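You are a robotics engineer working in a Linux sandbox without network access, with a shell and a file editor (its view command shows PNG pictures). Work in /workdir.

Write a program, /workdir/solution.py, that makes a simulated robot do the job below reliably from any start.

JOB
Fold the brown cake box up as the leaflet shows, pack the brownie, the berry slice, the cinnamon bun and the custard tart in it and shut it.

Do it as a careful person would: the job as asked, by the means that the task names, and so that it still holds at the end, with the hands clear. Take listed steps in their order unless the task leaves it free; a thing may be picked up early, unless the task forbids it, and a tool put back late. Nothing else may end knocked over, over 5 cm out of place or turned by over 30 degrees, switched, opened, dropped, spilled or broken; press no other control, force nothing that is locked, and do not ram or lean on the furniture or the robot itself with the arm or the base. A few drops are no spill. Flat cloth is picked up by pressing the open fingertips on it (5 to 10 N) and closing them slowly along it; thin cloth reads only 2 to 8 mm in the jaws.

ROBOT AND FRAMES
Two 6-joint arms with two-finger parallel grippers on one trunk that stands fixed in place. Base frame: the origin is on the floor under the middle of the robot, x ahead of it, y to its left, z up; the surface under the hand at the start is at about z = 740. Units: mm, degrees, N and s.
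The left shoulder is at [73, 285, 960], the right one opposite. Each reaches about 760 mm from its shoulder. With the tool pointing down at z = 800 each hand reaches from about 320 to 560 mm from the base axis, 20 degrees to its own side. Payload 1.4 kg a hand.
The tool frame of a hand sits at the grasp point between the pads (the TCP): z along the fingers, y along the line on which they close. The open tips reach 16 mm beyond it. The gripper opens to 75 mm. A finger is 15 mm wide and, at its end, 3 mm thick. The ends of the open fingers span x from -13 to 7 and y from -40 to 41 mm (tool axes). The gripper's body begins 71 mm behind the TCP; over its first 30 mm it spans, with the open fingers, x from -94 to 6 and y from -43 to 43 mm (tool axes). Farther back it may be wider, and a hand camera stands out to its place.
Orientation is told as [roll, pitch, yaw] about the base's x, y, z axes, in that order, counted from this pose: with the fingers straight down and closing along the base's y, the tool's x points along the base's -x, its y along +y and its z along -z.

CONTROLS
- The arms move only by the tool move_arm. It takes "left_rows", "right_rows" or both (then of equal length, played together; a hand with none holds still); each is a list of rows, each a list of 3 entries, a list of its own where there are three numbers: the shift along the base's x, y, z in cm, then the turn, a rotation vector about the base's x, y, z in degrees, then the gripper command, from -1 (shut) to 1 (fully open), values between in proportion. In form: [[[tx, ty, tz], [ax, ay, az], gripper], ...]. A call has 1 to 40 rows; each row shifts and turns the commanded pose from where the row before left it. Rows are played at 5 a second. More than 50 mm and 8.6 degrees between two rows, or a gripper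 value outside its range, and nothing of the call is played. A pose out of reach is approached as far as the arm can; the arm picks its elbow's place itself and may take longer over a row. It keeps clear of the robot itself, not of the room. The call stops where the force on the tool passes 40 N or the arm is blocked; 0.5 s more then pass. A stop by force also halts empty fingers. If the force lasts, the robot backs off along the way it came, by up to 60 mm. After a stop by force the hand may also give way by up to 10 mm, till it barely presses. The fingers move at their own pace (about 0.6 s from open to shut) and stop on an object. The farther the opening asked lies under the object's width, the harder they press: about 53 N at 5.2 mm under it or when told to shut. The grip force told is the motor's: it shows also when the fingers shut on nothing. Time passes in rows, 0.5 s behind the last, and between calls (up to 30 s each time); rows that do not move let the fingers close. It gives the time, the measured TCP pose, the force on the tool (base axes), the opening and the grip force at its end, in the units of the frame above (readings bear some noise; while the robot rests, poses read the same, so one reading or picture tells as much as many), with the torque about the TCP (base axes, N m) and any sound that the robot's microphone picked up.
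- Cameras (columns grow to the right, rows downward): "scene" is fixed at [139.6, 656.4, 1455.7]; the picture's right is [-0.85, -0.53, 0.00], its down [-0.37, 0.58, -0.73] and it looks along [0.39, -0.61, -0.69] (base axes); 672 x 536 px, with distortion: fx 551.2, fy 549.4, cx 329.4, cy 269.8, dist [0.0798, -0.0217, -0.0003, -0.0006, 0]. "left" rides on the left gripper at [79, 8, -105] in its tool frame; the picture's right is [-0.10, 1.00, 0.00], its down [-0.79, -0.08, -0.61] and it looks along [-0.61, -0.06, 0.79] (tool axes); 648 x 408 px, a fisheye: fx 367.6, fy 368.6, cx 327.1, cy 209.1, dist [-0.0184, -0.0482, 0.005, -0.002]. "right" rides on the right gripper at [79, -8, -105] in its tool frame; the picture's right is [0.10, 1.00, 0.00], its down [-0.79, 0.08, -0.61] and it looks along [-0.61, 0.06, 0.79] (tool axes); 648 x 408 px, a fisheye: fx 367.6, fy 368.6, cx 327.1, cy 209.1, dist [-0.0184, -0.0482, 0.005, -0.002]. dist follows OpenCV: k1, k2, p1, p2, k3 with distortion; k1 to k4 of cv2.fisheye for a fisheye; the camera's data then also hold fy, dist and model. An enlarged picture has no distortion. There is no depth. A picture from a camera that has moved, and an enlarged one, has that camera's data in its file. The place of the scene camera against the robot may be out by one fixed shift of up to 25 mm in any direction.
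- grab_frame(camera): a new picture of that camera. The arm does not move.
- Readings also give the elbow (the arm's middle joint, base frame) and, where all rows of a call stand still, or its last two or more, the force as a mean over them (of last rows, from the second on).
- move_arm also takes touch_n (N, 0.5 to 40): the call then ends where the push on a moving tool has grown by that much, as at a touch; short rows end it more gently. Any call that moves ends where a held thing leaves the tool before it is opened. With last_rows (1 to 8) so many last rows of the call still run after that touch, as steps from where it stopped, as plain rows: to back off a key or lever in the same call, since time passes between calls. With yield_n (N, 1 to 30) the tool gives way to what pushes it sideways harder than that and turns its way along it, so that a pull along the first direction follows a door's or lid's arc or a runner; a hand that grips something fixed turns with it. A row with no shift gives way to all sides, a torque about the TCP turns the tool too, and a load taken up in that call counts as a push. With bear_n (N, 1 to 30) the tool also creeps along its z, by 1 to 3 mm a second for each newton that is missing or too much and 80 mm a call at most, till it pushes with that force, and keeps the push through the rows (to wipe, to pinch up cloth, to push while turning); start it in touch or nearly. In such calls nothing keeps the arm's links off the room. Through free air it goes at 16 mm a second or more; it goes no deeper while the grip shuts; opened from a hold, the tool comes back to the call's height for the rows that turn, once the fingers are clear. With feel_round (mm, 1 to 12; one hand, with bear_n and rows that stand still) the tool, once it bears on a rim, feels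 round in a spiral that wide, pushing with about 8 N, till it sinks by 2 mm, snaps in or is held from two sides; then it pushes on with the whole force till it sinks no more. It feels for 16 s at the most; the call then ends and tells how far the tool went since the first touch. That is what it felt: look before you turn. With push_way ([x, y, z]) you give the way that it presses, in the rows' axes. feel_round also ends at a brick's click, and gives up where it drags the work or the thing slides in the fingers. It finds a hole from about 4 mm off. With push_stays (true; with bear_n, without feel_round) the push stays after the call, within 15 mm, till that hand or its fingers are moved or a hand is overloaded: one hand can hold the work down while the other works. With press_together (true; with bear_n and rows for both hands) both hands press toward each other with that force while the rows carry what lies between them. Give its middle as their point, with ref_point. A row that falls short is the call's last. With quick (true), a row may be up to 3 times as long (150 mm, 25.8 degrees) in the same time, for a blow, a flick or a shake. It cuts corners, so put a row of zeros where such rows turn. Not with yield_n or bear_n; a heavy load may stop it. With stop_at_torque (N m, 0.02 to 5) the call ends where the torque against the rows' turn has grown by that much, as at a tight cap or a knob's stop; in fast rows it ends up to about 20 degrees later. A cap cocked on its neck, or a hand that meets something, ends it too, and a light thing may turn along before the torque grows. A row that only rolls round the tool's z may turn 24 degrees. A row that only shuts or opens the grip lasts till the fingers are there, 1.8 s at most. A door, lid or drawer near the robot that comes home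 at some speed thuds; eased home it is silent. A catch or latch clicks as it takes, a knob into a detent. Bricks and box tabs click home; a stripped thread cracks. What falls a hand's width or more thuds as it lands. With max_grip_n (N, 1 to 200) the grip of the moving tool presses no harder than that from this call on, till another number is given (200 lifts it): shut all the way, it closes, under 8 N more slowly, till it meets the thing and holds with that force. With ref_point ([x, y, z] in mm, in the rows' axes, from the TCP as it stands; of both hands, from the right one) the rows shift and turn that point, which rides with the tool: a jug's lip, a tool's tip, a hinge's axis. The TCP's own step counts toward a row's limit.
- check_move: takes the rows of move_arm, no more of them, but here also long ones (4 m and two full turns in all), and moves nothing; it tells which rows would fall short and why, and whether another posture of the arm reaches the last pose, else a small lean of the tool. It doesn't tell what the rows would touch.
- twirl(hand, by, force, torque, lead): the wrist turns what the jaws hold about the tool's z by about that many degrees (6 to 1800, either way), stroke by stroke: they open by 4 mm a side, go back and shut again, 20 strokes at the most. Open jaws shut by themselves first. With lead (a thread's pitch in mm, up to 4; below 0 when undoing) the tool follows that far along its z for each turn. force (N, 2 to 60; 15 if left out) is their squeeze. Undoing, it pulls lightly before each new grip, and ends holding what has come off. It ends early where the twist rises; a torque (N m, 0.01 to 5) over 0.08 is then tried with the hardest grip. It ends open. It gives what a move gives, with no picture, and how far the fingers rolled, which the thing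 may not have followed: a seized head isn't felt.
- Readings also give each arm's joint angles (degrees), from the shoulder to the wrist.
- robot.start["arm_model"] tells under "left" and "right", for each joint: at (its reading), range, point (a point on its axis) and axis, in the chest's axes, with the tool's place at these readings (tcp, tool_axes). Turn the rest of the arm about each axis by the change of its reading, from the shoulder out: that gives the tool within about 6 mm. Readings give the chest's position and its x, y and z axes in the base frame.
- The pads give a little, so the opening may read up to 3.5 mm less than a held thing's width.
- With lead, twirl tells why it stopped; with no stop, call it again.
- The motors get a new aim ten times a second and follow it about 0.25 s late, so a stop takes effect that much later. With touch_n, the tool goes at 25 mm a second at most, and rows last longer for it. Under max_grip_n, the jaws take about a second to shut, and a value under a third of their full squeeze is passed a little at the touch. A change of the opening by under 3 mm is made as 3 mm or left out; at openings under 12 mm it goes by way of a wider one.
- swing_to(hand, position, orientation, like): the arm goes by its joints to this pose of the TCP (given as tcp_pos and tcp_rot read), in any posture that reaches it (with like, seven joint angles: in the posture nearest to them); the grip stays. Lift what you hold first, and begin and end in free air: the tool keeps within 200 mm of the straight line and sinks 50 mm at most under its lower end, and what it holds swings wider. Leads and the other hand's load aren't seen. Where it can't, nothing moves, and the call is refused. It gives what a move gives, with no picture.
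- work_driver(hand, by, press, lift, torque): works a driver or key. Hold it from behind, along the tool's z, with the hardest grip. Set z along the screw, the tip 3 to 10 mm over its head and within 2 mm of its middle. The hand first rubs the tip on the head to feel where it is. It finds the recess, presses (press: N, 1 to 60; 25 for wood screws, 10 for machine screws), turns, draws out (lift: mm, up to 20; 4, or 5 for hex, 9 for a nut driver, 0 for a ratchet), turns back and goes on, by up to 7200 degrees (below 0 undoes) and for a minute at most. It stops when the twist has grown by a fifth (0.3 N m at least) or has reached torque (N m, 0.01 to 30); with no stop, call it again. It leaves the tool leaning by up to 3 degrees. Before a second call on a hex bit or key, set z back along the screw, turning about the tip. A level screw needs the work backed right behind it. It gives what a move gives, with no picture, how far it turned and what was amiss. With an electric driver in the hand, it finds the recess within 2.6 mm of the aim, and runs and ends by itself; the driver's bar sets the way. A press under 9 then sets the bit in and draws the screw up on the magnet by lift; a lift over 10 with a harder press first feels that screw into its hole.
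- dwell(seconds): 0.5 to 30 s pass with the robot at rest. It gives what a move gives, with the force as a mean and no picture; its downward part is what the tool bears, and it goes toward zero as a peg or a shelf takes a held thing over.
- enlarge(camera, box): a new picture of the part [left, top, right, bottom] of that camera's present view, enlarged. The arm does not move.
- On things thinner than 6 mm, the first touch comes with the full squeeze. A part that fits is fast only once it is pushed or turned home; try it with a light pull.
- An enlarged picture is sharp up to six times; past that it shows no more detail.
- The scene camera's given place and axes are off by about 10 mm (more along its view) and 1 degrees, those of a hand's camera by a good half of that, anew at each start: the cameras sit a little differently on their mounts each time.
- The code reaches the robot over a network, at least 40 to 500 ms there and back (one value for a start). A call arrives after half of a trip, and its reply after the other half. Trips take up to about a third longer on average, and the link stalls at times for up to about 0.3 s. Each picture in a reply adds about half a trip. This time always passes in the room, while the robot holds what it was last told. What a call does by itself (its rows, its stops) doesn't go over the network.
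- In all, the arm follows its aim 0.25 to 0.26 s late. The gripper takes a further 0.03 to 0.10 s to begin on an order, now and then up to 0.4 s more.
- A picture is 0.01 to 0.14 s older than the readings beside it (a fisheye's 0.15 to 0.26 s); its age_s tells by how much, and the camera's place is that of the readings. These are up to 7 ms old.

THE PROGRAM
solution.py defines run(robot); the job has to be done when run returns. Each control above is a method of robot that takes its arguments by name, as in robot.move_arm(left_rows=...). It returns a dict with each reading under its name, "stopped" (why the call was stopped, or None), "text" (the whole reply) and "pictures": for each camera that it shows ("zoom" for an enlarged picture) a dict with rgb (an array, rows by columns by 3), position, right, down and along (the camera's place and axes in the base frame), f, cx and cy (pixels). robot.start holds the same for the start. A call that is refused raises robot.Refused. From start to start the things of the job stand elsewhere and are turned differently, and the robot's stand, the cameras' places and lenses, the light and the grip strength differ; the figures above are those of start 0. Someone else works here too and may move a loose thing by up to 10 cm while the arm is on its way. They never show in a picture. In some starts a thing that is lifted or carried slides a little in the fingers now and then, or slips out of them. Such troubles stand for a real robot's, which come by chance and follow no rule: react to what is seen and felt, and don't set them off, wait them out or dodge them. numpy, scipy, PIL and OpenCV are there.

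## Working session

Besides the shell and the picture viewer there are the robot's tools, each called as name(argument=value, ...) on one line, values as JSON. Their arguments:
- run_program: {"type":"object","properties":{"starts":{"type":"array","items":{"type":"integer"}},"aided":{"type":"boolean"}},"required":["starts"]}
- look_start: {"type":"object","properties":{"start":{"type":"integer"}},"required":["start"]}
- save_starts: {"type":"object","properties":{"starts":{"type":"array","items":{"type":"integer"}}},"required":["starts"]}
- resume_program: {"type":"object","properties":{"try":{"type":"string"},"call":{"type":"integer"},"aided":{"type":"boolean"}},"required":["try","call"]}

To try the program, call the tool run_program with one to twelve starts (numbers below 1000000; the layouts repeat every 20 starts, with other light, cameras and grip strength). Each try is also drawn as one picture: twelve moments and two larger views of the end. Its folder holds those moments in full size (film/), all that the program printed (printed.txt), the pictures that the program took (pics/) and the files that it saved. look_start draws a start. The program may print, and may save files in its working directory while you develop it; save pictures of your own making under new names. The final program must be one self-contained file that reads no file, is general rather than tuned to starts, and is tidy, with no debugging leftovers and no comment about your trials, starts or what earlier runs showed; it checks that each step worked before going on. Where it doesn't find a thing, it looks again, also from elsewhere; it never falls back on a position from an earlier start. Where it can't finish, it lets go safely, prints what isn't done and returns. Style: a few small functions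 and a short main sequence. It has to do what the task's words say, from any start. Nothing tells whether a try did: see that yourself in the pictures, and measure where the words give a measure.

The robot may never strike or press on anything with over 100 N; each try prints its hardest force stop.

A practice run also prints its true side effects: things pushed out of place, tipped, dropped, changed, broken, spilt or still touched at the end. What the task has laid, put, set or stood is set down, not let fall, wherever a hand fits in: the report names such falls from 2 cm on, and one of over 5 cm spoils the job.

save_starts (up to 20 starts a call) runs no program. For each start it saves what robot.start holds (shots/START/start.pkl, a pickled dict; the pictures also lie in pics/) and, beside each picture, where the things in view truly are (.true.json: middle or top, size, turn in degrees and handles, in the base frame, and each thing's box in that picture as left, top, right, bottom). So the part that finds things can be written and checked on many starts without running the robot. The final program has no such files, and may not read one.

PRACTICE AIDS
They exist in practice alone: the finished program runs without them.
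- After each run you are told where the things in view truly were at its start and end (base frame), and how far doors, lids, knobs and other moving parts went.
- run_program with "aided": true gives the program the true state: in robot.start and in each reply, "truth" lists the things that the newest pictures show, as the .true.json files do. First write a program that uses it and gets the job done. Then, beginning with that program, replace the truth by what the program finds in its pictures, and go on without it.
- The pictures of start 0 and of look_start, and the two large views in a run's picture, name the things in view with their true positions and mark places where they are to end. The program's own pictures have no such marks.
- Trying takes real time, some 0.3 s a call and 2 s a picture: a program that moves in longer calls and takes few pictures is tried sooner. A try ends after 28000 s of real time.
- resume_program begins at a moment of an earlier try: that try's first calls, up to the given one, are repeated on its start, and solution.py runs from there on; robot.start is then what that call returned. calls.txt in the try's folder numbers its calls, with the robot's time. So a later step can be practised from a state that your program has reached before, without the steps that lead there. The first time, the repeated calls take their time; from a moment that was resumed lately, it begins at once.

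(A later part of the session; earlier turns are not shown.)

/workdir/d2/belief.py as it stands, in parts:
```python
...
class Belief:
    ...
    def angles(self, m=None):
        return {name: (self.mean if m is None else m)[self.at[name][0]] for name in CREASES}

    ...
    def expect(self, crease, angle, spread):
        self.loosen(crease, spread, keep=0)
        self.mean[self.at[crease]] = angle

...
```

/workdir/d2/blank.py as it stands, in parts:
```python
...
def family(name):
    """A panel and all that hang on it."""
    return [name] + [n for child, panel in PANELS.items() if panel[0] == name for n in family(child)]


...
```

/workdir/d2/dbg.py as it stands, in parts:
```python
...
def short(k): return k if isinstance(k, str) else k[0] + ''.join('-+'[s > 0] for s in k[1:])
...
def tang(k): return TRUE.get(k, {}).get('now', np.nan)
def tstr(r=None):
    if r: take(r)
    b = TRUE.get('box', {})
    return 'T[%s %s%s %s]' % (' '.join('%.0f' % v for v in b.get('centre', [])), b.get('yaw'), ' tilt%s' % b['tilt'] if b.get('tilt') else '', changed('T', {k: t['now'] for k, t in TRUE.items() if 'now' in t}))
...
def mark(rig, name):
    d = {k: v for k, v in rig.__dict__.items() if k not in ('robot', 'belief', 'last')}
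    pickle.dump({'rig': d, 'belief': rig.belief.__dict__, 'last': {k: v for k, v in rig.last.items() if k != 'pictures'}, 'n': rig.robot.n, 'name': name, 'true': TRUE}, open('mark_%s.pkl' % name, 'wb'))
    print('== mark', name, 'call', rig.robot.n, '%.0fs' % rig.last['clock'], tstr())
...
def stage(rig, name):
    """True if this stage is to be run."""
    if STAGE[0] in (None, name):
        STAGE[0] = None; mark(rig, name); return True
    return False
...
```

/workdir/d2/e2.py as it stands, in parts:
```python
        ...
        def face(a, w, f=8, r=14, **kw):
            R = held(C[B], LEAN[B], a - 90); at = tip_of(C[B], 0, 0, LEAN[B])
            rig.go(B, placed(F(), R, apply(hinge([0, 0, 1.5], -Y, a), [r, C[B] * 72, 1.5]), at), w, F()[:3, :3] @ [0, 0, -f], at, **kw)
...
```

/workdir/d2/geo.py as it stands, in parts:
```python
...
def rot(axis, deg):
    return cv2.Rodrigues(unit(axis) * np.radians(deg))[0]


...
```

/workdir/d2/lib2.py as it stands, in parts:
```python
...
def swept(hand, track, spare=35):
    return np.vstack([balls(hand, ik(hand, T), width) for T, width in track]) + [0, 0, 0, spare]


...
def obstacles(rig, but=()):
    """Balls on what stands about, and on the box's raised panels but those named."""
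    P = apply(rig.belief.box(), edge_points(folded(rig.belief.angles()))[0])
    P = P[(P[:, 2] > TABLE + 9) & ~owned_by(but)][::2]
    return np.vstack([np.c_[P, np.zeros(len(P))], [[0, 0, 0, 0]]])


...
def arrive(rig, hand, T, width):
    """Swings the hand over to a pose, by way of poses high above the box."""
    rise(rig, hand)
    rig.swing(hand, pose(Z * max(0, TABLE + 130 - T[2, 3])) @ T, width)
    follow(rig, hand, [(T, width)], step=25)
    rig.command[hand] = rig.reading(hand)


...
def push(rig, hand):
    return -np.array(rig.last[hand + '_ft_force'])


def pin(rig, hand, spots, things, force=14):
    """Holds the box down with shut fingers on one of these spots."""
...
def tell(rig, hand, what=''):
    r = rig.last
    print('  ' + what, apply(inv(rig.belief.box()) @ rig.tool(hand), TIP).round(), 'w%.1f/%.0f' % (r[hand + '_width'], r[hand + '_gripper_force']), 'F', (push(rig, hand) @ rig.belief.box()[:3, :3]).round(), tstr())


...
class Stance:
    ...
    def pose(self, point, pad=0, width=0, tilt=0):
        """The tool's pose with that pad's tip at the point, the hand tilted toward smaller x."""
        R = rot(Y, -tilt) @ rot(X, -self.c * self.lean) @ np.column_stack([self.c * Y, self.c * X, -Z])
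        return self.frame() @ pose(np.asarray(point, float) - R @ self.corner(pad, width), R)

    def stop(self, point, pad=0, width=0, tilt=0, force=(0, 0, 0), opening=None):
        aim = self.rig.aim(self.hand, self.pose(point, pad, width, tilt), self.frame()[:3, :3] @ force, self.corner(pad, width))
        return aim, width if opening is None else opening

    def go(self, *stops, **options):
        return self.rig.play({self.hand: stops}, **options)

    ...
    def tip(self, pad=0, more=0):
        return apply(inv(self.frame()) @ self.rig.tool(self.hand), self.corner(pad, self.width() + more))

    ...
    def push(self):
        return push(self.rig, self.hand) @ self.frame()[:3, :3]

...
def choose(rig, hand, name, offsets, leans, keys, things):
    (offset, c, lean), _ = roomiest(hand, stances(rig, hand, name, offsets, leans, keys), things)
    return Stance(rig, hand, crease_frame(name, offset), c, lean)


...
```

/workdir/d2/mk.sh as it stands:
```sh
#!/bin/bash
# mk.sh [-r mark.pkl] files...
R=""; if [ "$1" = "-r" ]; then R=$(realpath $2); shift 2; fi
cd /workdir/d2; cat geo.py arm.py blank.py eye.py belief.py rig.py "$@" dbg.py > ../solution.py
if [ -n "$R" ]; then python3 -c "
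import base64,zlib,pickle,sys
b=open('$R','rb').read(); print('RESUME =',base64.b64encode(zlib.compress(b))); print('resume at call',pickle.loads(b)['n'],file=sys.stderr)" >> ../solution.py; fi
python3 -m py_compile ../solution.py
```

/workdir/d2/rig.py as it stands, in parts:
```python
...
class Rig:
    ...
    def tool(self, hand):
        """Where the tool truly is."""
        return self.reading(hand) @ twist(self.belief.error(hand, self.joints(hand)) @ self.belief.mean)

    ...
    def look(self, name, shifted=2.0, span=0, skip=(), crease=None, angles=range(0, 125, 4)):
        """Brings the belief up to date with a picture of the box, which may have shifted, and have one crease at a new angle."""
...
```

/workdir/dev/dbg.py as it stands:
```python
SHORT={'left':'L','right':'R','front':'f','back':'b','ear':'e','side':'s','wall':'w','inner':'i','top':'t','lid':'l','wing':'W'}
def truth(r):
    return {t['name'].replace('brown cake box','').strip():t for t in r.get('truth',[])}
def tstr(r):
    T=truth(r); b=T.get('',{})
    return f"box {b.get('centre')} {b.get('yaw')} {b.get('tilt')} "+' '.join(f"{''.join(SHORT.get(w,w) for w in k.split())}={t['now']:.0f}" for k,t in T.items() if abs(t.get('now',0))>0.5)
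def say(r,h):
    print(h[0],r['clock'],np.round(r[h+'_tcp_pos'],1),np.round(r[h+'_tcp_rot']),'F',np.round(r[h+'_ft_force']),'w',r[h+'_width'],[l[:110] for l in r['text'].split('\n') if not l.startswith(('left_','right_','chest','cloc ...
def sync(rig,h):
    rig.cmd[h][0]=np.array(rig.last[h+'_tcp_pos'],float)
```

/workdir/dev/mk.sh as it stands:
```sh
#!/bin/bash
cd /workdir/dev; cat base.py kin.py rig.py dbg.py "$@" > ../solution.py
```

```bash
cd /workdir/d2; cat lib3.py front.py e10.py dbg.py off.py; cat ../dev/mont.py
```

```text
def reach_of(name):
    return {'side': 51.2, 'wing': 43.2, 'rim': 54.6, 'tuck': 42.7}[name if isinstance(name, str) else name[0]]


def lean_on(h, x, tilt, force):
    """Brings the inner fingertip down on the card until it presses with that force."""
    h.go(h.stop([x, 0, 16], -1, 75, tilt), h.stop([x, 0, 6], -1, 75, tilt), step=15, max_grip_n=200)
    for _ in range(8):
        pressed = -h.push()[2]
        if pressed > force - 6:
            break
        h.go(h.stop([x, 0, h.tip(-1)[2]], -1, 75, tilt, -min(force, pressed + 12) * Z), step=8)


def bite(h, name, angle, most):
    """One fingertip holds the card down inside a crease; the other pad takes the flap's edge, and the hand tilts."""
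    reach, flat = reach_of(name), angle < 7
    inside = min((71 if flat else 68) - reach * np.cos(np.radians(angle)), reach + 4)
    lean_on(h, -inside, -4.5 if flat else 1, PRESS)
    at = h.tip(-1)
    s = 'd%.0f(%.0f) F%.0f,%.0f t%.1f z%.1f ' % (inside, -at[0], *h.push()[::2], h.tilt(), at[2])
    if flat:
        h.go(*[h.stop(at, -1, max(75 - 2 * i, 69), -4.5 + 0.6 * i, -PRESS * Z, 0) for i in range(1, 11)], max_grip_n=GRIP)
    else:
        h.go(h.stop(at, -1, 69, 2, -PRESS * Z, 0), max_grip_n=GRIP, wait=4)
    s += 'w%.0f/%.0f a%.0f |' % (h.width(), h.rig.last[h.hand + '_gripper_force'], tang(name))
    for tilts in ((4, 8, 13, 18), (24, 30), (most,), (most,)):
        if h.width() > 1.2:
            at, level = h.tip(-1, 6), tilts[-1]
            h.go(*[h.stop(at, -1, h.width() + 6, tilt, (-BIAS, 0, -PRESS), 0) for tilt in tilts], step=30)
            s += ' %.0f(%.0f,%.0f;%.0f,%.0f)' % (tang(name), h.tip(-1)[0], h.width(), *h.push()[::2])
    held, at = h.width(), h.tip(-1, 6)
    widths = [held, *np.arange(held, 75, 8), 75, 75]
    h.go(*[h.stop(at, -1, w + 6, level, -4 * Z, lag) for w, lag in zip(widths[1:], widths)], h.stop(at + 10 * Z, -1, 81, min(level, 15), opening=75), step=20, max_grip_n=200)
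    print(s, 'rest %.0f' % tang(name), tstr())
    return held


def fold_flap(rig, name, offsets, goal, most=36):
    reach = reach_of(name)
    keys = [([reach - 80, 0, 95], -1, 75, 0), ([reach - 71, 0, 3], -1, 75, -4), ([reach - 71, 0, 3], -1, 55, most), ([-reach, 0, 3], -1, 10, most)]
    h = choose(rig, 'left', name, offsets, (10, 20, 0, -10), keys, obstacles(rig, family(name)))
    arrive(rig, 'left', h.pose(*keys[0]), 75)
    rig.look(h.hand, shifted=5, skip=family(name))
    for _ in range(7):
        if tang(name) > goal:
            return
        bite(h, name, np.nan_to_num(tang(name)), most)
        h.go(h.stop(*keys[0]), step=25)
        rig.command[h.hand] = rig.reading(h.hand)
        for n in family(name):
            if n in CREASES: rig.belief.expect(n, np.nan_to_num(tang(n)), 3)
        rig.look(h.hand, shifted=8)


def hold_tracks(box, s, angle):
    for lean in (50, 35, 20, 0):
        for v in (0, 20, 40):
            for c in (-1, 1):
                T = box @ folded({('side', s): angle})['side', s] @ tool_pose([s * 116, v, 1.5], rot(Z, s * lean) @ (-s * X), c * Y)
                yield (lean, v, c), [[(pose(70 * Z) @ T, 50), (T, 50)]]


def press(rig, hand, T, force):
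    for _ in range(8):
        pressed = -push(rig, hand)[2]
        if pressed > force - 4:
            break
        rig.go(hand, pose(Z * (rig.tool(hand) - T)[2, 3]) @ T, force=-min(force, pressed + 10) * Z, step=8)


def roll_front(rig):
    keys = [([x, 0, z], -1, w, tilt) for x, z, w, tilt in (
        (125, 70, 0, -40), (118, 10, 0, -50), (92, 9, 0, -50), (80, 30, 0, -50), (58, 60, 0, -40), (28, 80, 0, -30), (0, 86, 0, -20), (-26, 80, 0, -10), (-38, 68, 20, -5),
        (-42, 42, 56, 12), (-33, 42, 38, 0), (-27, 32, 31, 0), (-19, 28, 23, 0), (-11, 28, 14, 0))]
    h = choose(rig, 'right', 'front', (25,), (0, 10, 15, 20), keys, obstacles(rig, [('ear', s, -1) for s in (-1, 1)] + family('front')))
    arm = swept('right', [(h.pose(*key), key[2]) for key in keys[5:]])
    key, _ = roomiest('left', hold_tracks(rig.belief.box(), -1, 93), np.vstack([obstacles(rig, [('side', -1)]), arm]), 10)
    come, = dict(hold_tracks(rig.belief.box(), -1, 93))[key]
    arrive(rig, 'left', *come[0])
    rig.look('left', shifted=5)
    come, = dict(hold_tracks(rig.belief.box(), -1, 93))[key]
    follow(rig, 'left', come, step=20)
    rig.grip('left', 0, max_grip_n=200, wait=3)
    press(rig, 'left', come[1][0], 16); tell(rig, 'left', 'hold')
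    rig.belief.expect(('side', -1), 92, 2)
    for key in (([30, 0, 130], 0, 0, 0), ([100, 0, 110], 0, 0, -20), keys[0]):
        arrive(rig, 'right', h.pose(*key), 0)
        rig.look('right', shifted=3)
    h.go(*[h.stop(*k) for k in keys[1:5]], h.stop(*keys[5], (-3, 0, 0)), h.stop(*keys[6], (-4, 0, 0)), step=10, turn=4); tell(rig, 'right', 'up')
    h.go(h.stop([-18, 0, 82], -1, 0, -10, (-6, 0, -4)), h.stop([-32, 0, 70], -1, 20, -5, (-3, 0, -6)), h.stop([-39, 0, 58], -1, 20, 0, (0, 0, -8)), step=8, turn=4); tell(rig, 'right', 'over')
    for f, tilt in ((12, -6), (18, -8)):
        h.go(h.stop([-19, 0, h.tip(1)[2] - 1], 1, 20, tilt, (0, 0, -f)), step=8, turn=4); tell(rig, 'right', 'rim')
    x, _, z = h.tip(-1)
    h.go(h.stop([x, 0, z - 4], -1, 20, 12, (0, 0, -6)), h.stop([x, 0, z - 6], -1, 36, 12, (0, 0, -6)), h.stop([x, 0, z - 7], -1, 14 - x, 12, (0, 0, -6)), step=8, turn=4); tell(rig, 'right', 'open')
    for x, z, w in ((-36, 38, 46), (-27, 29, 31), (-18, 21, 21), (-10, 15, 12)):
        h.go(h.stop([x, 0, z], -1, w, 0, (0, 0, -4)), step=8, turn=4); tell(rig, 'right', 'in')
    rig.grip('right', 0, max_grip_n=20, wait=5); tell(rig, 'right', 'pinch')
    h.go(h.stop([-3.5, 0, h.tip()[2]], 0, 0, 0, -22 * Z), step=5); tell(rig, 'right', 'down')
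    h.go(h.stop([-3, 0, 22], 0, 45), h.stop([-3, 0, 110], 0, 45), step=15, max_grip_n=200); tell(rig, 'right', 'free')
    for name in ('front', 'rim', 'inner', ('side', 1), ('side', -1), ('ear', 1, -1), ('ear', -1, -1)):
        rig.belief.expect(name, 90, 2)
    rig.look('right')




def trial(rig):
    global VERBOSE
    VERBOSE = False
    if stage(rig, 'e'):
        carry(rig, 335, 125, 8, 44)
        rig.belief.expect('front', 15, 4)
    if stage(rig, 'f'):
        roll_front(rig)
    if stage(rig, 'g'): pass


import pickle
np.set_printoptions(precision=1, suppress=True, linewidth=200)
LOG = []
TRUE = {}
NAMES = {'front wall': 'front', 'wall top': 'rim', 'inner wall': 'inner', 'back wall': 'back', 'lid': 'lid', 'lid flap': 'tuck'}
for _n, _s in (('left', -1), ('right', 1)):
    NAMES.update({_n + ' side': ('side', _s), _n + ' front ear': ('ear', _s, -1), _n + ' back ear': ('ear', _s, 1), _n + ' lid wing': ('wing', _s)})
def short(k): return k if isinstance(k, str) else k[0] + ''.join('-+'[s > 0] for s in k[1:])
def take(r):
    for t in r.get('truth') or []:
        n = t['name'].replace('brown cake box', '').strip()
        TRUE[NAMES.get(n, n or 'box')] = t
def tang(k): return TRUE.get(k, {}).get('now', np.nan)
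def tstr(r=None):
    if r: take(r)
    b = TRUE.get('box', {})
    return 'T[%s %s%s %s]' % (' '.join('%.0f' % v for v in b.get('centre', [])), b.get('yaw'), ' tilt%s' % b['tilt'] if b.get('tilt') else '', changed('T', {k: t['now'] for k, t in TRUE.items() if 'now' in t}))
SEEN = {}
def changed(kind, d):
    out = [(k, a) for k, a in d.items() if abs(a - SEEN.get((kind, k), 0)) > 2]
    SEEN.update({(kind, k): a for k, a in out})
    return ' '.join('%s=%.0f' % (short(k), a) for k, a in out)
def bstr(b, m=None):
    x = (b.mean if m is None else m)[b.at['box']]
    return 'B[%.0f %.0f %.1f %.1f %s]' % (*x[:3], x[5], changed('B', b.angles(m)))
def note(rig, ways):
    take(rig.last)
    odd = [re.sub(r' \(the readings.*|, approached as far as the arm can| on the tool passed its limit| \((left|right) hand\)', '', l)[:130] for l in rig.last['text'].split('\n') if not l.startswith(('left_', 'right_', 'chest', 'clock', 'stops so')) and 'joints allow' not in l]
    if odd: print('  ! %.0f' % rig.last['clock'], odd)
    LOG.append({'r': {k: v for k, v in rig.last.items() if k != 'pictures'}, 'cmd': dict(rig.command)})
def noted(rig, name, pic, camera, mean, matched, sought):
    take(rig.last)
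    im = pic['rgb'].copy()
    i, uv, n, outline = visible_edges(pic, rig.belief.places(mean, camera))
    for p, o in zip(uv, outline): cv2.circle(im, tuple((p * 8).astype(int).tolist()), 8, (0, 255, 255) if o else (255, 0, 0), -1, cv2.LINE_AA, 3)
    k = len(LOG); cv2.imwrite('v%03d_%s.jpg' % (k, name), im[:, :, ::-1])
    LOG.append({'r': {k: v for k, v in rig.last.items() if k != 'pictures'}, 'pic': {k: v for k, v in pic.items() if k not in ('grey', 'brown', 'clear')}, 'cam': name, 'mean': mean, 'cov': rig.belief.cov.copy(), 'mount': dict(rig.mount), 'told': rig.told, 'true': dict(TRUE)})
    if VERBOSE: print('  v%03d %s %d/%d' % (k, name, matched, sought), bstr(rig.belief, mean), tstr())
VERBOSE = True
def tips(rig, h):
    T = inv(rig.belief.box()) @ rig.tool(h); w = rig.width(h)
    return np.round(apply(T, [[0, -w / 2, 16], [0, w / 2, 16]]), 1)
def say(rig, h, what=''):
    r = rig.last
    print(what, '%.0fs' % r['clock'], h[0], *tips(rig, h), 'w%.1f/%.0fN' % (r[h + '_width'], r[h + '_gripper_force']), 'F', np.round(-np.array(r[h + '_ft_force']) @ rig.belief.box()[:3, :3]), tstr())
class Counted:
    def __init__(s, robot, n): s.r, s.n, s.start, s.Refused = robot, n, robot.start, robot.Refused
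    def __getattr__(s, k):
        def f(**kw):
            out = getattr(s.r, k)(**kw); s.n += 1; take(out); return out
        return f
def mark(rig, name):
    d = {k: v for k, v in rig.__dict__.items() if k not in ('robot', 'belief', 'last')}
    pickle.dump({'rig': d, 'belief': rig.belief.__dict__, 'last': {k: v for k, v in rig.last.items() if k != 'pictures'}, 'n': rig.robot.n, 'name': name, 'true': TRUE}, open('mark_%s.pkl' % name, 'wb'))
    print('== mark', name, 'call', rig.robot.n, '%.0fs' % rig.last['clock'], tstr())
STAGE = [None]
def stage(rig, name):
    """True if this stage is to be run."""
    if STAGE[0] in (None, name):
        STAGE[0] = None; mark(rig, name); return True
    return False
def run(robot):
    take(robot.start)
    if 'RESUME' in globals():
        import base64, zlib
        d = pickle.loads(zlib.decompress(base64.b64decode(RESUME)))
        rig = Rig.__new__(Rig); rig.__dict__.update(d['rig']); rig.belief = Belief(); rig.belief.__dict__.update(d['belief'])
        rig.last, rig.robot, STAGE[0] = d['last'], Counted(robot, d['n']), d['name']; TRUE.update(d['true'])
    else: rig = Rig(Counted(robot, 0))
    try: trial(rig)
    finally: pickle.dump(LOG, open('log.pkl', 'wb'))
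import json,pickle,os,sys,time
_d='/workdir/d2'
for _f in os.environ.get('MODS','geo').split(): exec(open(f'{_d}/{_f}.py').read())
np.set_printoptions(precision=2,suppress=True,linewidth=170)
def load(f):
    p=json.load(open(f.replace('.png','.json')))
    p={k:(np.array(v,float) if isinstance(v,list) else v) for k,v in p.items()}
    p['rgb']=cv2.imread(f)[:,:,::-1].copy(); return p
def save(f,rgb): cv2.imwrite(f,np.ascontiguousarray(rgb[:,:,::-1]))
def start(i):
    s=pickle.load(open(f'/workdir/shots/{i}/start.pkl','rb')); th={}
    for c in('scene','left','right'):
        for x in json.load(open(f'/workdir/shots/{i}/pics/000_{c}.true.json'))['things']: th[x['name'].replace('brown cake box','').strip()]=x
    return s,th
def sheet(ims,cols,f,scale=1):
    ims=[cv2.resize(i,None,fx=scale,fy=scale,interpolation=cv2.INTER_AREA) if scale!=1 else i for i in ims]
    h=max(i.shape[0] for i in ims);w=max(i.shape[1] for i in ims)
    W=np.full((h*((len(ims)+cols-1)//cols),w*cols,3),255,np.uint8)
    for k,i in enumerate(ims): W[k//cols*h:k//cols*h+i.shape[0],k%cols*w:k%cols*w+i.shape[1]]=i if i.ndim==3 else i[...,None]
    save(f,W)
def dots(im,uv,col=(0,255,255),r=1):
    for p in uv:
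        if np.all(np.abs(p)<5000): cv2.circle(im,tuple((p*8).astype(int).tolist()),int(r*8),col,-1,cv2.LINE_AA,3)
    return im
def tool_of(r,h): return pose(r[h+'_tcp_pos'],Rotation.from_euler('xyz',r[h+'_tcp_rot'],degrees=True).as_matrix()@DOWN)
import sys
from PIL import Image, ImageDraw
def mont(files,out,cols=3,w=660):
    ims=[Image.open(f).convert('RGB') for f in files]
    ims=[i.resize((w,int(i.size[1]*w/i.size[0])),Image.LANCZOS) for i in ims]
    h=max(i.size[1] for i in ims)
    W=Image.new('RGB',(cols*w,h*((len(ims)+cols-1)//cols)),'white')
    for j,i in enumerate(ims):
        ImageDraw.Draw(i).text((3,3),files[j].split('/')[-1],fill=(255,0,0)); W.paste(i,((j%cols)*w,(j//cols)*h))
    W.save(out)
if __name__=='__main__':
    mont(sys.argv[4:],sys.argv[1],int(sys.argv[2]),int(sys.argv[3]))
```

View /workdir/start0/pics/000_scene.png

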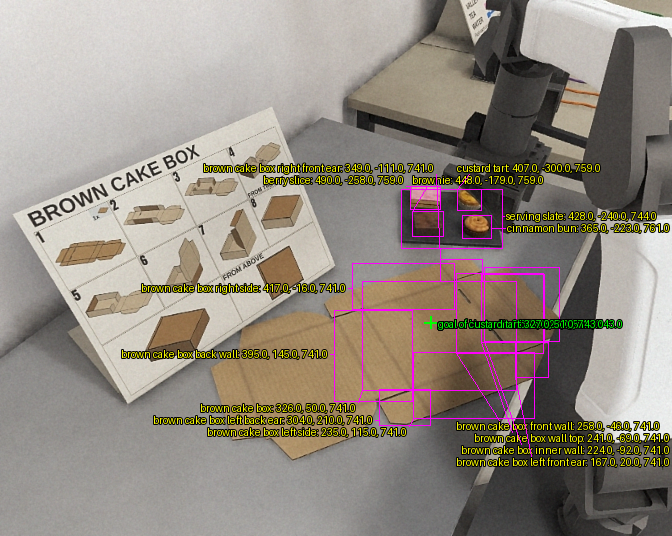

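```bash
cd /workdir; cat runs/048_start30/printed.txt | tail -40; ls runs/048_start30 runs/048_start30/film; cat runs/046_start30/printed.txt | tail -22
```

```text
== mark e call 265 447s T[401 256 742 6.0 ear-+=84 side-=82 ear++=75 side+=86 ear--=84 ear+-=81]
  plan left room 36 (-20, -1, -25, 1)
  pinch [-86. -27.  26.] w2.3/29 F [-0.  1. -1.] T[407 254 741 5.0 side-=86]
  tip [-156. -190.   65.] w2.1/55 F [ 1. -1. -8.] T[351 98 804 7.0 tilt43 back=-2 front=44]
  tip [-156. -155.   26.] w2.1/55 F [  1.   1. -16.] T[347 124 741 8.0 back=0 front=18]
carried B[335 125 738.8 8.0 side-=80 ear--=84 ear-+=86 side+=87 ear+-=82 ear++=78] T[347 124 742 8.0 side-=82]
== mark f call 277 477s T[347 124 742 8.0 ]
  plan right room 34 (25, -1, 15)
  plan left room 17 (50, 20, 1)
  hold [-83.  22.  28.] w2.3/55 F [  3.  -3. -16.] T[352 124 741 7.0 side-=91 front=10]
  up [ 31. -86.  89.] w0.0/42 F [ 0.  2. -0.] T[353 124 741 7.0 side+=82 ear--=90 ear+-=89 rim=7 inner=6 front=86]
  over [ 31. -61.  57.] w20.0/0 F [-2. -1. -6.] T[353 124 741 7.0 side+=85 ear+-=98 rim=66 inner=19 front=90]
  rim [ 31. -63.  55.] w20.0/0 F [ -1.  -0. -15.] T[353 124 741 7.0 rim=68 inner=16]
  rim [ 30. -64.  53.] w19.8/0 F [  1.   1. -21.] T[352 124 741 7.0 rim=71]
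  open [ 31. -71.  46.] w52.0/1 F [-2. -3. -3.] T[353 124 741 7.0 side+=87 ear+-=93 rim=74 inner=37]
  in [ 32. -72.  36.] w46.0/1 F [-2. -2. -3.] T[353 124 741 7.0 inner=45]
  in [ 31. -74.  31.] w31.3/1 F [-0. -0. -7.] T[353 124 741 7.0 inner=59]
  in [ 31. -80.  22.] w19.1/2 F [ 1. -2. -4.] T[353 124 741 7.0 ear+-=90 rim=87 inner=75]
  in [ 31. -81.  20.] w15.6/30 F [  2.   1. -14.] T[353 124 741 7.0 rim=81 inner=86]
  pinch [ 30. -81.  20.] w15.6/22 F [  1.  -0. -16.] T[353 124 741 7.0 ]
  down [ 28. -83.  17.] w15.4/21 F [  1.   1. -24.] T[353 124 741 7.0 ]
  free [ 29. -86. 107.] w45.5/0 F [-1.  1.  1.] T[352 123 741 7.0 ear+-=84 rim=45 inner=48 front=50]
== mark g call 306 520s T[352 123 741 7.0 ]
runs/048_start30:
calls.txt
film
film.png
log.pkl
mark_e.pkl
mark_f.pkl
mark_g.pkl
pics
printed.txt
solution.py
v002_left.jpg
v011_left.jpg
v015_left.jpg
v021_right.jpg
v024_right.jpg
v027_right.jpg
v040_right.jpg

runs/048_start30/film:
00_447s.png
01_447s.png
02_473s.png
03_473s.png
04_473s.png
05_473s.png
06_503s.png
07_503s.png
08_503s.png
09_503s.png
10_520s.png
11_520s.png
  rim [-16. -65.  46.] w19.6/0 F [ -0.  -0. -23.] T[375 169 741 6.0 rim=98 inner=12]
Traceback (most recent call last):
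  File "solution.py", line 1117, in run
    try: trial(rig)
         ~~~~~^^^^^
  File "solution.py", line 1044, in trial
    roll_front(rig)
    ~~~~~~~~~~^^^^^
  File "solution.py", line 1027, in roll_front
    h.go(h.stop([x, 0, z - 4], -1, 20, 16, (0, 0, -6)), h.stop([x, 0, z - 6], -1, 36, 16, (0, 0, -6)), h.stop([x, 0, z - 7], -1, 14 - x, 14, (0, 0, -6)), step=8, turn=4); tell(rig, 'right', 'open')
         ~~~~~~^^^^^^^^^^^^^^^^^^^^^^^^^^^^^^^^^^^^^^^
  File "solution.py", line 823, in stop
    aim = self.rig.aim(self.hand, self.pose(point, pad, width, tilt), self.frame()[:3, :3] @ force, self.corner(pad, width))
  File "solution.py", line 529, in aim
    q = self.joints_for(hand, T)
  File "solution.py", line 521, in joints_for
    raise Trouble(f'the {hand} hand cannot reach {T[:3, 3].round()}')
<run_path>.Trouble: the right hand cannot reach [349. 101. 799.]
```

```bash
cd /workdir/d2; python3 - <<'E'
s=open('front.py').read()
a=s.index("    for x, z, w in ((-36, 38, 46)")
b=s.index("    h.go(h.stop([-3, 0, 22], 0, 45)")
s=s[:a]+'''    for x, z, w in ((-36, 38, 46), (-27, 29, 31), (-19, 21, 22)):
        h.go(h.stop([x, 0, z], -1, w, 0, (0, 0, -4)), step=8, turn=4); tell(rig, 'right', 'in')
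    mark(rig, 'g')
    finish(rig, h)


def fine():
    print('     ', ' '.join('%s=%.1f' % (short(k), tang(k)) for k in ('front', 'rim', 'inner', ('side', 1), ('side', -1), ('ear', 1, -1), ('ear', -1, -1))))


def finish(rig, h):
    fine()
    z = h.tip()[2]
    for w in (17, 14, 11, 8, 0):
        z += 0.7
        h.go(h.stop([-3 - max(w - 9, 0) / 2, 0, z], 0, w, 0), step=8); tell(rig, 'right', 'shut'); fine()
    h.go(h.stop([-3.5, 0, h.tip()[2]], 0, 0, 0, -22 * Z), step=5); tell(rig, 'right', 'down'); fine()
'''+s[b:]
s=s.replace("'front', (25,), (0, 10, 15, 20)","'front', (0,), (0, 10, 15, 20)")
open('front.py','w').write(s)
E
cd ..; d2/mk.sh -r runs/048_start30/mark_f.pkl lib2.py lib3.py front.py e10.py
```

```text
resume at call 277
```

resume_program(try="runs/048_start30", call=277, aided=true)

```text
start 30: the program ran to its end; ended at 524 s after 33 calls; force stops 0; side effects: cake box left side is still touched; picture: runs/049_start30/film.png
truly, at the start (base frame, mm): brown cake box middle [368.0, 164.0, 741.0], turned 2.0 degrees; brownie middle [612.0, -214.0, 759.0], turned -116.0 degrees; brown cake box inside top [368.0, 166.0, 743.0], turned 2.0 degrees; berry slice middle [570.0, -293.0, 759.0], turned -122.0 degrees; cinnamon bun middle [529.0, -170.0, 761.0], turned -99.0 degrees; custard tart middle [488.0, -248.0, 759.0], turned -119.0 degrees; brown cake box front wall middle [372.0, 47.0, 741.0], turned to -0.0 degrees (shut 90.0, open 0.0); brown cake box left front ear middle [260.0, 43.0, 741.0], turned to -0.0 degrees (shut 90.0, open 0.0); brown cake box wall top middle [373.0, 18.0, 741.0], turned to -0.0 degrees (shut 90.0, open 0.0); brown cake box left side middle [256.0, 160.0, 741.0], turned to 0.0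 degrees (shut 90.0, open 0.0); brown cake box inner wall middle [374.0, -10.0, 741.0], turned to -0.0 degrees (shut 90.0, open 0.0); brown cake box right front ear middle [484.0, 51.0, 741.0], turned to -0.0 degrees (shut 90.0, open 0.0); brown cake box right side middle [480.0, 168.0, 741.0], turned to 0.0 degrees (shut 90.0, open 0.0); brown cake box back wall middle [364.0, 282.0, 741.0], turned to -0.0 degrees (shut 90.0, open 0.0); brown cake box left back ear middle [252.0, 277.0, 741.0], turned to 0.0 degrees (shut 90.0, open 0.0); brown cake box right back ear middle [476.0, 285.0, 741.0], turned to 0.0 degrees (shut 90.0, open 0.0)
truly, at the end (base frame, mm): brown cake box middle [352.0, 124.0, 741.0], turned 7.0 degrees; brownie middle [612.0, -214.0, 759.0], turned -116.0 degrees; brown cake box inside top [352.0, 126.0, 743.0], turned 7.0 degrees; berry slice middle [570.0, -293.0, 759.0], turned -122.0 degrees; cinnamon bun middle [529.0, -170.0, 761.0], turned -99.0 degrees; custard tart middle [488.0, -248.0, 759.0], turned -119.0 degrees; brown cake box left back ear middle [284.0, 207.0, 766.0], turned to 84.3 degrees (shut 90.0, open 0.0); brown cake box left side middle [267.0, 113.0, 767.0], turned to 92.0 degrees (shut 90.0, open 0.0); brown cake box inner wall middle [370.0, -10.0, 801.0], turned to 5.7 degrees (shut 90.0, open 0.0); brown cake box wall top middle [370.0, -10.0, 773.0], turned to 50.3 degrees (shut 90.0, open 0.0); brown cake box front wall middle [367.0, 12.0, 755.0], turned to 33.0 degrees (shut 90.0, open 0.0); brown cake box left front ear middle [308.0, 29.0, 766.0], turned to 88.4 degrees (shut 90.0, open 0.0); brown cake box back wall middle [337.0, 240.0, 741.0], turned to 0.0 degrees (shut 90.0, open 0.0); brown cake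 box right front ear middle [424.0, 40.0, 769.0], turned to 81.5 degrees (shut 90.0, open 0.0); brown cake box right back ear middle [401.0, 227.0, 769.0], turned to 74.7 degrees (shut 90.0, open 0.0); brown cake box right side middle [440.0, 136.0, 767.0], turned to 84.9 degrees (shut 90.0, open 0.0)
truly, parts that move: brown cake box front wall turns from 90 (shut) to 0 (open) degrees: -0 at the start, -0 to 90.4 on the way, 33 at the end; brown cake box left front ear turns from 90 (shut) to 0 (open) degrees: -0 at the start, -0 to 89.9 on the way, 88.4 at the end; brown cake box wall top turns from 90 (shut) to 0 (open) degrees: -0 at the start, -0 to 96.7 on the way, 50.3 at the end; brown cake box left side turns from 90 (shut) to 0 (open) degrees: 0 at the start, 0 to 92 on the way, 92 at the end; brown cake box inner wall turns from 90 (shut) to 0 (open) degrees: -0 at the start, -0 to 18.3 on the way, 5.7 at the end; brown cake box right front ear turns from 90 (shut) to 0 (open) degrees: -0 at the start, -0 to 97.8 on the way, 81.5 at the end; brown cake box right side turns from 90 (shut) to 0 (open) degrees: 0 at the start, 0 to 90.2 on the way, 84.9 at the end; brown cake box back wall turns from 90 (shut) to 0 (open) degrees: -0 at the start, -2.3 to 0.2 on the way, 0 at the end
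== mark f call 277 477s T[347 124 742 8.0 side-=82 ear--=84 ear-+=84 front=18 ear+-=81 side+=85 ear++=75]
  plan right room 34 (0, -1, 15)
  plan left room 4 (50, 40, 1)
  hold [-84.  42.  28.] w2.1/55 F [  1.  -5. -21.] T[353 123 741 7.0 side-=91 front=11]
  up [  8. -86.  89.] w0.0/42 F [ 3.  3. -1.] T[353 123 741 7.0 ear--=90 front=85 rim=7 ear+-=89 inner=6 side+=82]
  over [  7. -60.  57.] w20.0/0 F [ 1.  1. -5.] T[353 123 741 7.0 front=90 rim=66 ear+-=98 inner=18 side+=85]
  rim [  8. -62.  55.] w19.8/0 F [ -1.  -0. -15.] T[353 123 741 7.0 rim=69 inner=16]
  rim [  7. -63.  50.] w19.8/0 F [  0.  -1. -13.] T[353 123 741 7.0 rim=97 ear+-=92 inner=12 side+=90]
  open [  5. -86.  44.] w52.9/1 F [-3. -0. -1.] T[353 123 741 7.0 front=48 rim=63 ear+-=84 inner=7 side+=86]
  in [  3. -99.  35.] w46.5/2 F [-2.  2. -3.] T[353 123 741 7.0 front=36]
  in [   3. -108.   29.] w32.0/3 F [-1.  6. -7.] T[353 123 741 7.0 front=29 rim=74]
  in [   3. -116.   22.] w22.8/4 F [-1.  7. -6.] T[353 123 741 7.0 front=20 rim=82]
== mark g call 302 514s T[353 123 741 7.0 ]
      front=19.7 rim=81.8 inner=6.0 side+=85.8 side-=91.8 ear+-=81.5 ear--=87.6
  shut [   3. -119.   21.] w17.5/4 F [-0.  8. -4.] T[353 123 741 7.0 front=17 rim=85]
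      front=17.1 rim=85.2 inner=6.0 side+=85.8 side-=91.9 ear+-=81.5 ear--=87.6
  shut [   3. -120.   21.] w15.2/4 F [-2.  5. -5.] T[353 124 741 7.0 ]
      front=17.3 rim=86.6 inner=6.0 side+=85.8 side-=91.9 ear+-=81.5 ear--=87.7
  shut [   4. -121.   22.] w12.0/4 F [-0.  6. -3.] T[353 124 741 7.0 ]
      front=17.6 rim=87.2 inner=6.0 side+=85.8 side-=92.0 ear+-=81.5 ear--=87.7
  shut [   4. -123.   22.] w8.5/4 F [-2.  6. -4.] T[353 124 741 7.0 inner=4]
      front=17.9 rim=86.0 inner=4.1 side+=85.8 side-=92.0 ear+-=81.5 ear--=87.7
  shut [   4. -126.   23.] w2.3/30 F [-0.  8. -3.] T[352 124 741 7.0 rim=80]
      front=17.9 rim=79.8 inner=2.6 side+=85.8 side-=92.0 ear+-=81.5 ear--=87.7
  down [   2. -129.   12.] w2.3/29 F [-6.  7. -4.] T[352 124 741 7.0 front=6 rim=88 inner=7]
      front=5.5 rim=88.3 inner=6.6 side+=85.8 side-=92.0 ear+-=81.5 ear--=87.7
  free [  9. -89. 108.] w44.6/0 F [-1. -0.  1.] T[352 124 741 7.0 front=33 rim=50]
== mark g call 310 524s T[352 124 741 7.0 ]
```

```bash
cd /workdir/d2; python3 - <<'E'
s=open('front.py').read()
a=s.index("    h.go(*[h.stop(*k) for k in keys[1:5]]")
b=s.index("    mark(rig, 'g')")
s=s[:a]+'''    h.go(*[h.stop(*k) for k in keys[1:5]], h.stop(*keys[5], (-3, 0, 0)), h.stop(*keys[6], (-4, 0, 0)), step=10, turn=4); tell(rig, 'right', 'up')
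    for k, f in zip(keys[7:], ((-5, 0, -2), (-5, 0, -4), (-4, 0, -5), (-2, 0, -5), (0, 0, -5), (0, 0, -5), (0, 0, -5))):
        h.go(h.stop(*k, f), step=8, turn=4); tell(rig, 'right', 'in')
'''+s[b:]
a=s.index("(0, 86, 0, -20), (-26")
b=s.index("    h = choose")
s=s[:a]+'''(0, 86, 0, -20),
        (-18, 82, 14, -22), (-30, 68, 38, -22), (-36, 55, 42, -18), (-35, 41, 39, -8), (-28, 29, 31, 0), (-21, 21, 22, 0))]
'''+s[b:]
s=s.replace("'front', (0,), (0, 10, 15, 20)","'front', (15,), (0, 10, 15, 20)")
open('front.py','w').write(s)
E
cd ..; d2/mk.sh -r runs/048_start30/mark_f.pkl lib2.py lib3.py front.py e10.py
```

```text
resume at call 277
```

resume_program(try="runs/048_start30", call=277, aided=true)

```text
start 30: the program ran to its end; ended at 521 s after 32 calls; force stops 0; side effects: cake box left side is still touched; picture: runs/050_start30/film.png
truly, at the start (base frame, mm): brown cake box middle [368.0, 164.0, 741.0], turned 2.0 degrees; brownie middle [612.0, -214.0, 759.0], turned -116.0 degrees; brown cake box inside top [368.0, 166.0, 743.0], turned 2.0 degrees; berry slice middle [570.0, -293.0, 759.0], turned -122.0 degrees; cinnamon bun middle [529.0, -170.0, 761.0], turned -99.0 degrees; custard tart middle [488.0, -248.0, 759.0], turned -119.0 degrees; brown cake box front wall middle [372.0, 47.0, 741.0], turned to -0.0 degrees (shut 90.0, open 0.0); brown cake box left front ear middle [260.0, 43.0, 741.0], turned to -0.0 degrees (shut 90.0, open 0.0); brown cake box wall top middle [373.0, 18.0, 741.0], turned to -0.0 degrees (shut 90.0, open 0.0); brown cake box left side middle [256.0, 160.0, 741.0], turned to 0.0 degrees (shut 90.0, open 0.0); brown cake box inner wall middle [374.0, -10.0, 741.0], turned to -0.0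 degrees (shut 90.0, open 0.0); brown cake box right front ear middle [484.0, 51.0, 741.0], turned to -0.0 degrees (shut 90.0, open 0.0); brown cake box right side middle [480.0, 168.0, 741.0], turned to 0.0 degrees (shut 90.0, open 0.0); brown cake box back wall middle [364.0, 282.0, 741.0], turned to -0.0 degrees (shut 90.0, open 0.0); brown cake box left back ear middle [252.0, 277.0, 741.0], turned to 0.0 degrees (shut 90.0, open 0.0); brown cake box right back ear middle [476.0, 285.0, 741.0], turned to 0.0 degrees (shut 90.0, open 0.0)
truly, at the end (base frame, mm): brown cake box middle [352.0, 122.0, 741.0], turned 7.0 degrees; brownie middle [612.0, -214.0, 759.0], turned -116.0 degrees; brown cake box inside top [352.0, 124.0, 743.0], turned 7.0 degrees; berry slice middle [570.0, -293.0, 759.0], turned -122.0 degrees; cinnamon bun middle [529.0, -170.0, 761.0], turned -99.0 degrees; custard tart middle [488.0, -248.0, 759.0], turned -119.0 degrees; brown cake box left side middle [267.0, 112.0, 767.0], turned to 91.7 degrees (shut 90.0, open 0.0); brown cake box inner wall middle [364.0, 23.0, 799.0], turned to 62.9 degrees (shut 90.0, open 0.0); brown cake box wall top middle [367.0, 0.0, 785.0], turned to 40.6 degrees (shut 90.0, open 0.0); brown cake box left back ear middle [284.0, 206.0, 766.0], turned to 84.3 degrees (shut 90.0, open 0.0); brown cake box left front ear middle [307.0, 27.0, 766.0], turned to 88.5 degrees (shut 90.0, open 0.0); brown cake box front wall middle [365.0, 15.0, 762.0], turned to 51.3 degrees (shut 90.0, open 0.0); brown cake box right front ear middle [422.0, 39.0, 769.0], turned to 84.1 degrees (shut 90.0, open 0.0); brown cake box back wall middle [338.0, 239.0, 741.0], turned to 0.0 degrees (shut 90.0, open 0.0); brown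 cake box right side middle [440.0, 133.0, 767.0], turned to 86.0 degrees (shut 90.0, open 0.0); brown cake box right back ear middle [401.0, 225.0, 769.0], turned to 74.7 degrees (shut 90.0, open 0.0)
truly, parts that move: brown cake box front wall turns from 90 (shut) to 0 (open) degrees: -0 at the start, -0 to 90.6 on the way, 51.3 at the end; brown cake box left front ear turns from 90 (shut) to 0 (open) degrees: -0 at the start, -0 to 92.8 on the way, 88.5 at the end; brown cake box wall top turns from 90 (shut) to 0 (open) degrees: -0 at the start, -0 to 74.3 on the way, 40.6 at the end; brown cake box left side turns from 90 (shut) to 0 (open) degrees: 0 at the start, 0 to 91.8 on the way, 91.7 at the end; brown cake box inner wall turns from 90 (shut) to 0 (open) degrees: -0 at the start, -0 to 110.6 on the way, 62.9 at the end; brown cake box right front ear turns from 90 (shut) to 0 (open) degrees: -0 at the start, -0 to 98.1 on the way, 84.1 at the end; brown cake box right side turns from 90 (shut) to 0 (open) degrees: 0 at the start, 0 to 88.3 on the way, 86 at the end; brown cake box back wall turns from 90 (shut) to 0 (open) degrees: -0 at the start, -0.3 to 0.1 on the way, 0 at the end
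== mark f call 277 477s T[347 124 742 8.0 side-=82 ear--=84 ear-+=84 front=18 ear+-=81 side+=85 ear++=75]
  plan right room 34 (15, -1, 15)
  plan left room 12 (50, 0, 1)
  hold [-85.   2.  27.] w2.3/56 F [  4.  -6. -20.] T[352 123 741 7.0 side-=91 front=10]
  up [ 22. -86.  88.] w0.0/42 F [2. 3. 0.] T[352 123 741 7.0 ear--=90 front=87 rim=6 ear+-=89 inner=6 side+=82]
  in [ 22. -76.  82.] w13.8/0 F [ 1.  4. -5.] T[352 123 741 7.0 front=91 rim=17 ear+-=92 inner=13]
  in [ 21. -70.  65.] w38.0/0 F [ 2.  1. -4.] T[352 123 741 7.0 ear--=93 rim=47 ear+-=96]
  in [ 22. -67.  53.] w42.3/3 F [ 2.  3. -6.] T[352 123 741 7.0 rim=65 ear+-=98 side+=84]
  in [ 22. -69.  40.] w39.3/0 F [-1.  0. -6.] T[352 123 741 7.0 ear--=90 rim=67 ear+-=96 inner=43 side+=87]
  in [ 22. -73.  27.] w32.2/1 F [-1. -2. -3.] T[352 123 741 7.0 rim=70 ear+-=92 inner=70]
  in [ 23. -79.  20.] w20.2/2 F [-0. -1. -4.] T[352 123 741 7.0 rim=74 inner=88]
== mark g call 301 511s T[352 123 741 7.0 ]
      front=88.9 rim=74.1 inner=87.6 side+=88.0 side-=91.6 ear+-=89.9 ear--=89.6
  shut [ 23. -80.  19.] w16.6/3 F [-0. -0. -2.] T[352 123 741 7.0 ear+-=90 inner=94]
      front=88.9 rim=74.3 inner=93.8 side+=88.2 side-=91.7 ear+-=89.5 ear--=89.6
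  shut [ 23. -82.  19.] w14.3/4 F [-1. -2. -2.] T[352 123 741 7.0 inner=97]
      front=89.1 rim=73.9 inner=97.4 side+=88.2 side-=91.7 ear+-=89.7 ear--=89.6
  shut [ 23. -83.  19.] w11.5/7 F [-1. -2. -1.] T[352 123 741 7.0 rim=70 inner=105]
      front=89.6 rim=69.9 inner=105.4 side+=88.2 side-=91.7 ear+-=89.8 ear--=89.6
  shut [ 23. -84.  19.] w9.2/12 F [-3. -3. -1.] T[352 123 741 7.0 inner=111]
      front=90.0 rim=69.4 inner=110.6 side+=88.3 side-=91.7 ear+-=89.8 ear--=89.6
  shut [ 23. -84.  19.] w8.5/55 F [3. 1. 3.] T[352 123 742 7.0 ]
      front=90.0 rim=69.8 inner=110.3 side+=88.3 side-=91.7 ear+-=89.6 ear--=89.6
  down [ 21. -86.  15.] w8.5/55 F [  1.  -1. -22.] T[352 122 741 7.0 ]
      front=90.0 rim=70.1 inner=110.0 side+=88.3 side-=91.7 ear+-=89.6 ear--=89.6
  free [ 21. -86. 107.] w44.4/0 F [-0. -1.  1.] T[352 122 741 7.0 front=51 rim=41 ear+-=84 inner=63]
== mark g call 309 520s T[352 122 741 7.0 ]
```

```bash
cd /workdir/d2; tail -12 ../runs/037_start30/printed.txt | cut -c1-200; cat > side.py <<'E'


def arc(angle, r):
    """A point on the outer face of a flap at this angle, in its crease's frame, and the way into that face."""
    way, normal = rot(Y, -angle) @ X, rot(Y, -angle) @ Z
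    return 1.5 * Z + r * way - 1.5 * normal, normal


def flatten(rig, s, r=46):
    name = ('side', s)
    start = rig.belief.angles()[name]
    keys = [(arc(start, 38)[0] + [22, 0, 70], -1, 0, 0), (arc(start, 38)[0] + [22, 0, 0], -1, 0, 0), (arc(150, r)[0], -1, 0, 0)]
    h = choose(rig, 'left', name, (30, 0), (10, 20, 0, -10), keys, np.vstack([obstacles(rig, family(name)), swept('right', [(rig.tool('right'), 0)])]))
    arrive(rig, 'left', h.pose(*keys[0]), 0)
    rig.look('left', shifted=5)
    h.go(h.stop(*keys[1]), *[h.stop(arc(a, min(r, 38 + (a - start) / 5))[0], -1, 0, 0, arc(a, r)[1] * (a - start) / 15) for a in np.linspace(start, 138, 8)], step=8)
    print('tip', h.tip(-1), h.push(), tang(name))
    for f in (12, 22, 30, 34, 34):
        ok = h.go(h.stop(h.tip(-1), -1, 0, 0, (-f / 4, 0, -f)), step=4)
        print('tip', ok, h.tip(-1), h.push(), tang(name), tang(('ear', s, 1)), tang(('ear', s, -1)))
    h.go(h.stop(h.tip(-1), -1, 0, 0), h.stop(arc(120, 46)[0], -1, 0, 0), h.stop(arc(95, 46)[0], -1, 0, 0), h.stop([15, 0, 100], -1, 0, 0), step=10)
    print('rest', tang(name), tstr())
    rig.belief.expect(name, 88, 4)
    rig.look('left', shifted=5)
E
cat > e11.py <<'E'


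def trial(rig):
    global VERBOSE
    VERBOSE = False
    if stage(rig, 'c'):
        pin(rig, 'right', [(0, -170), (40, -170)], obstacles(rig), 20)
        flatten(rig, 1)
        flatten(rig, -1)
    if stage(rig, 'd'): pass
E
cd ..; d2/mk.sh -r runs/037_start30/mark_c.pkl lib2.py lib3.py side.py e11.py
```

```text
  f9 [63. 12. 18.] w0.0/38 F [-6.  0. -9.] T[362 188 741 6.0 side+=136 ear+-=-2 ear++=-2]
  f13 [60. 13. 14.] w0.0/38 F [ -5.  -1. -15.] T[362 188 741 6.0 side+=139 ear+-=-6 ear++=-7]
  f18 [58. 14. 12.] w0.0/39 F [ -5.   1. -22.] T[362 188 741 6.0 side+=143 ear+-=-14 ear++=-14]
  f25 [55. 14.  6.] w0.0/38 F [ -8.  -1. -31.] T[362 188 741 6.0 side+=146 ear+-=-22 ear++=-22]
  free [103.  14. 100.] w0.0/39 F [ 4. -1.  0.] T[355 190 742 8.0 side+=86 ear+-=-7 ear++=-7]
T[355 190 742 8.0 ]
  swept [-71.  16.  31.] w0.0/39 F [ 3. -1. -3.] T[355 190 741 8.0 side-=121]
  f10 [-63.  16.  25.] w0.0/39 F [ 5. -0. -8.] T[355 190 741 8.0 side-=137 ear--=-2]
  f10 [-61.  16.  23.] w0.0/39 F [  4.   0. -13.] T[356 190 741 8.0 side-=141 ear--=-10 ear-+=-10]
  free [-100.   13.   99.] w0.0/39 F [-0. -0.  2.] T[357 191 742 8.0 side-=81 ear--=-0 ear-+=-0]
T[357 191 742 8.0 ]
== mark c call 213 318s T[357 191 742 8.0 ]resume at call 213
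```

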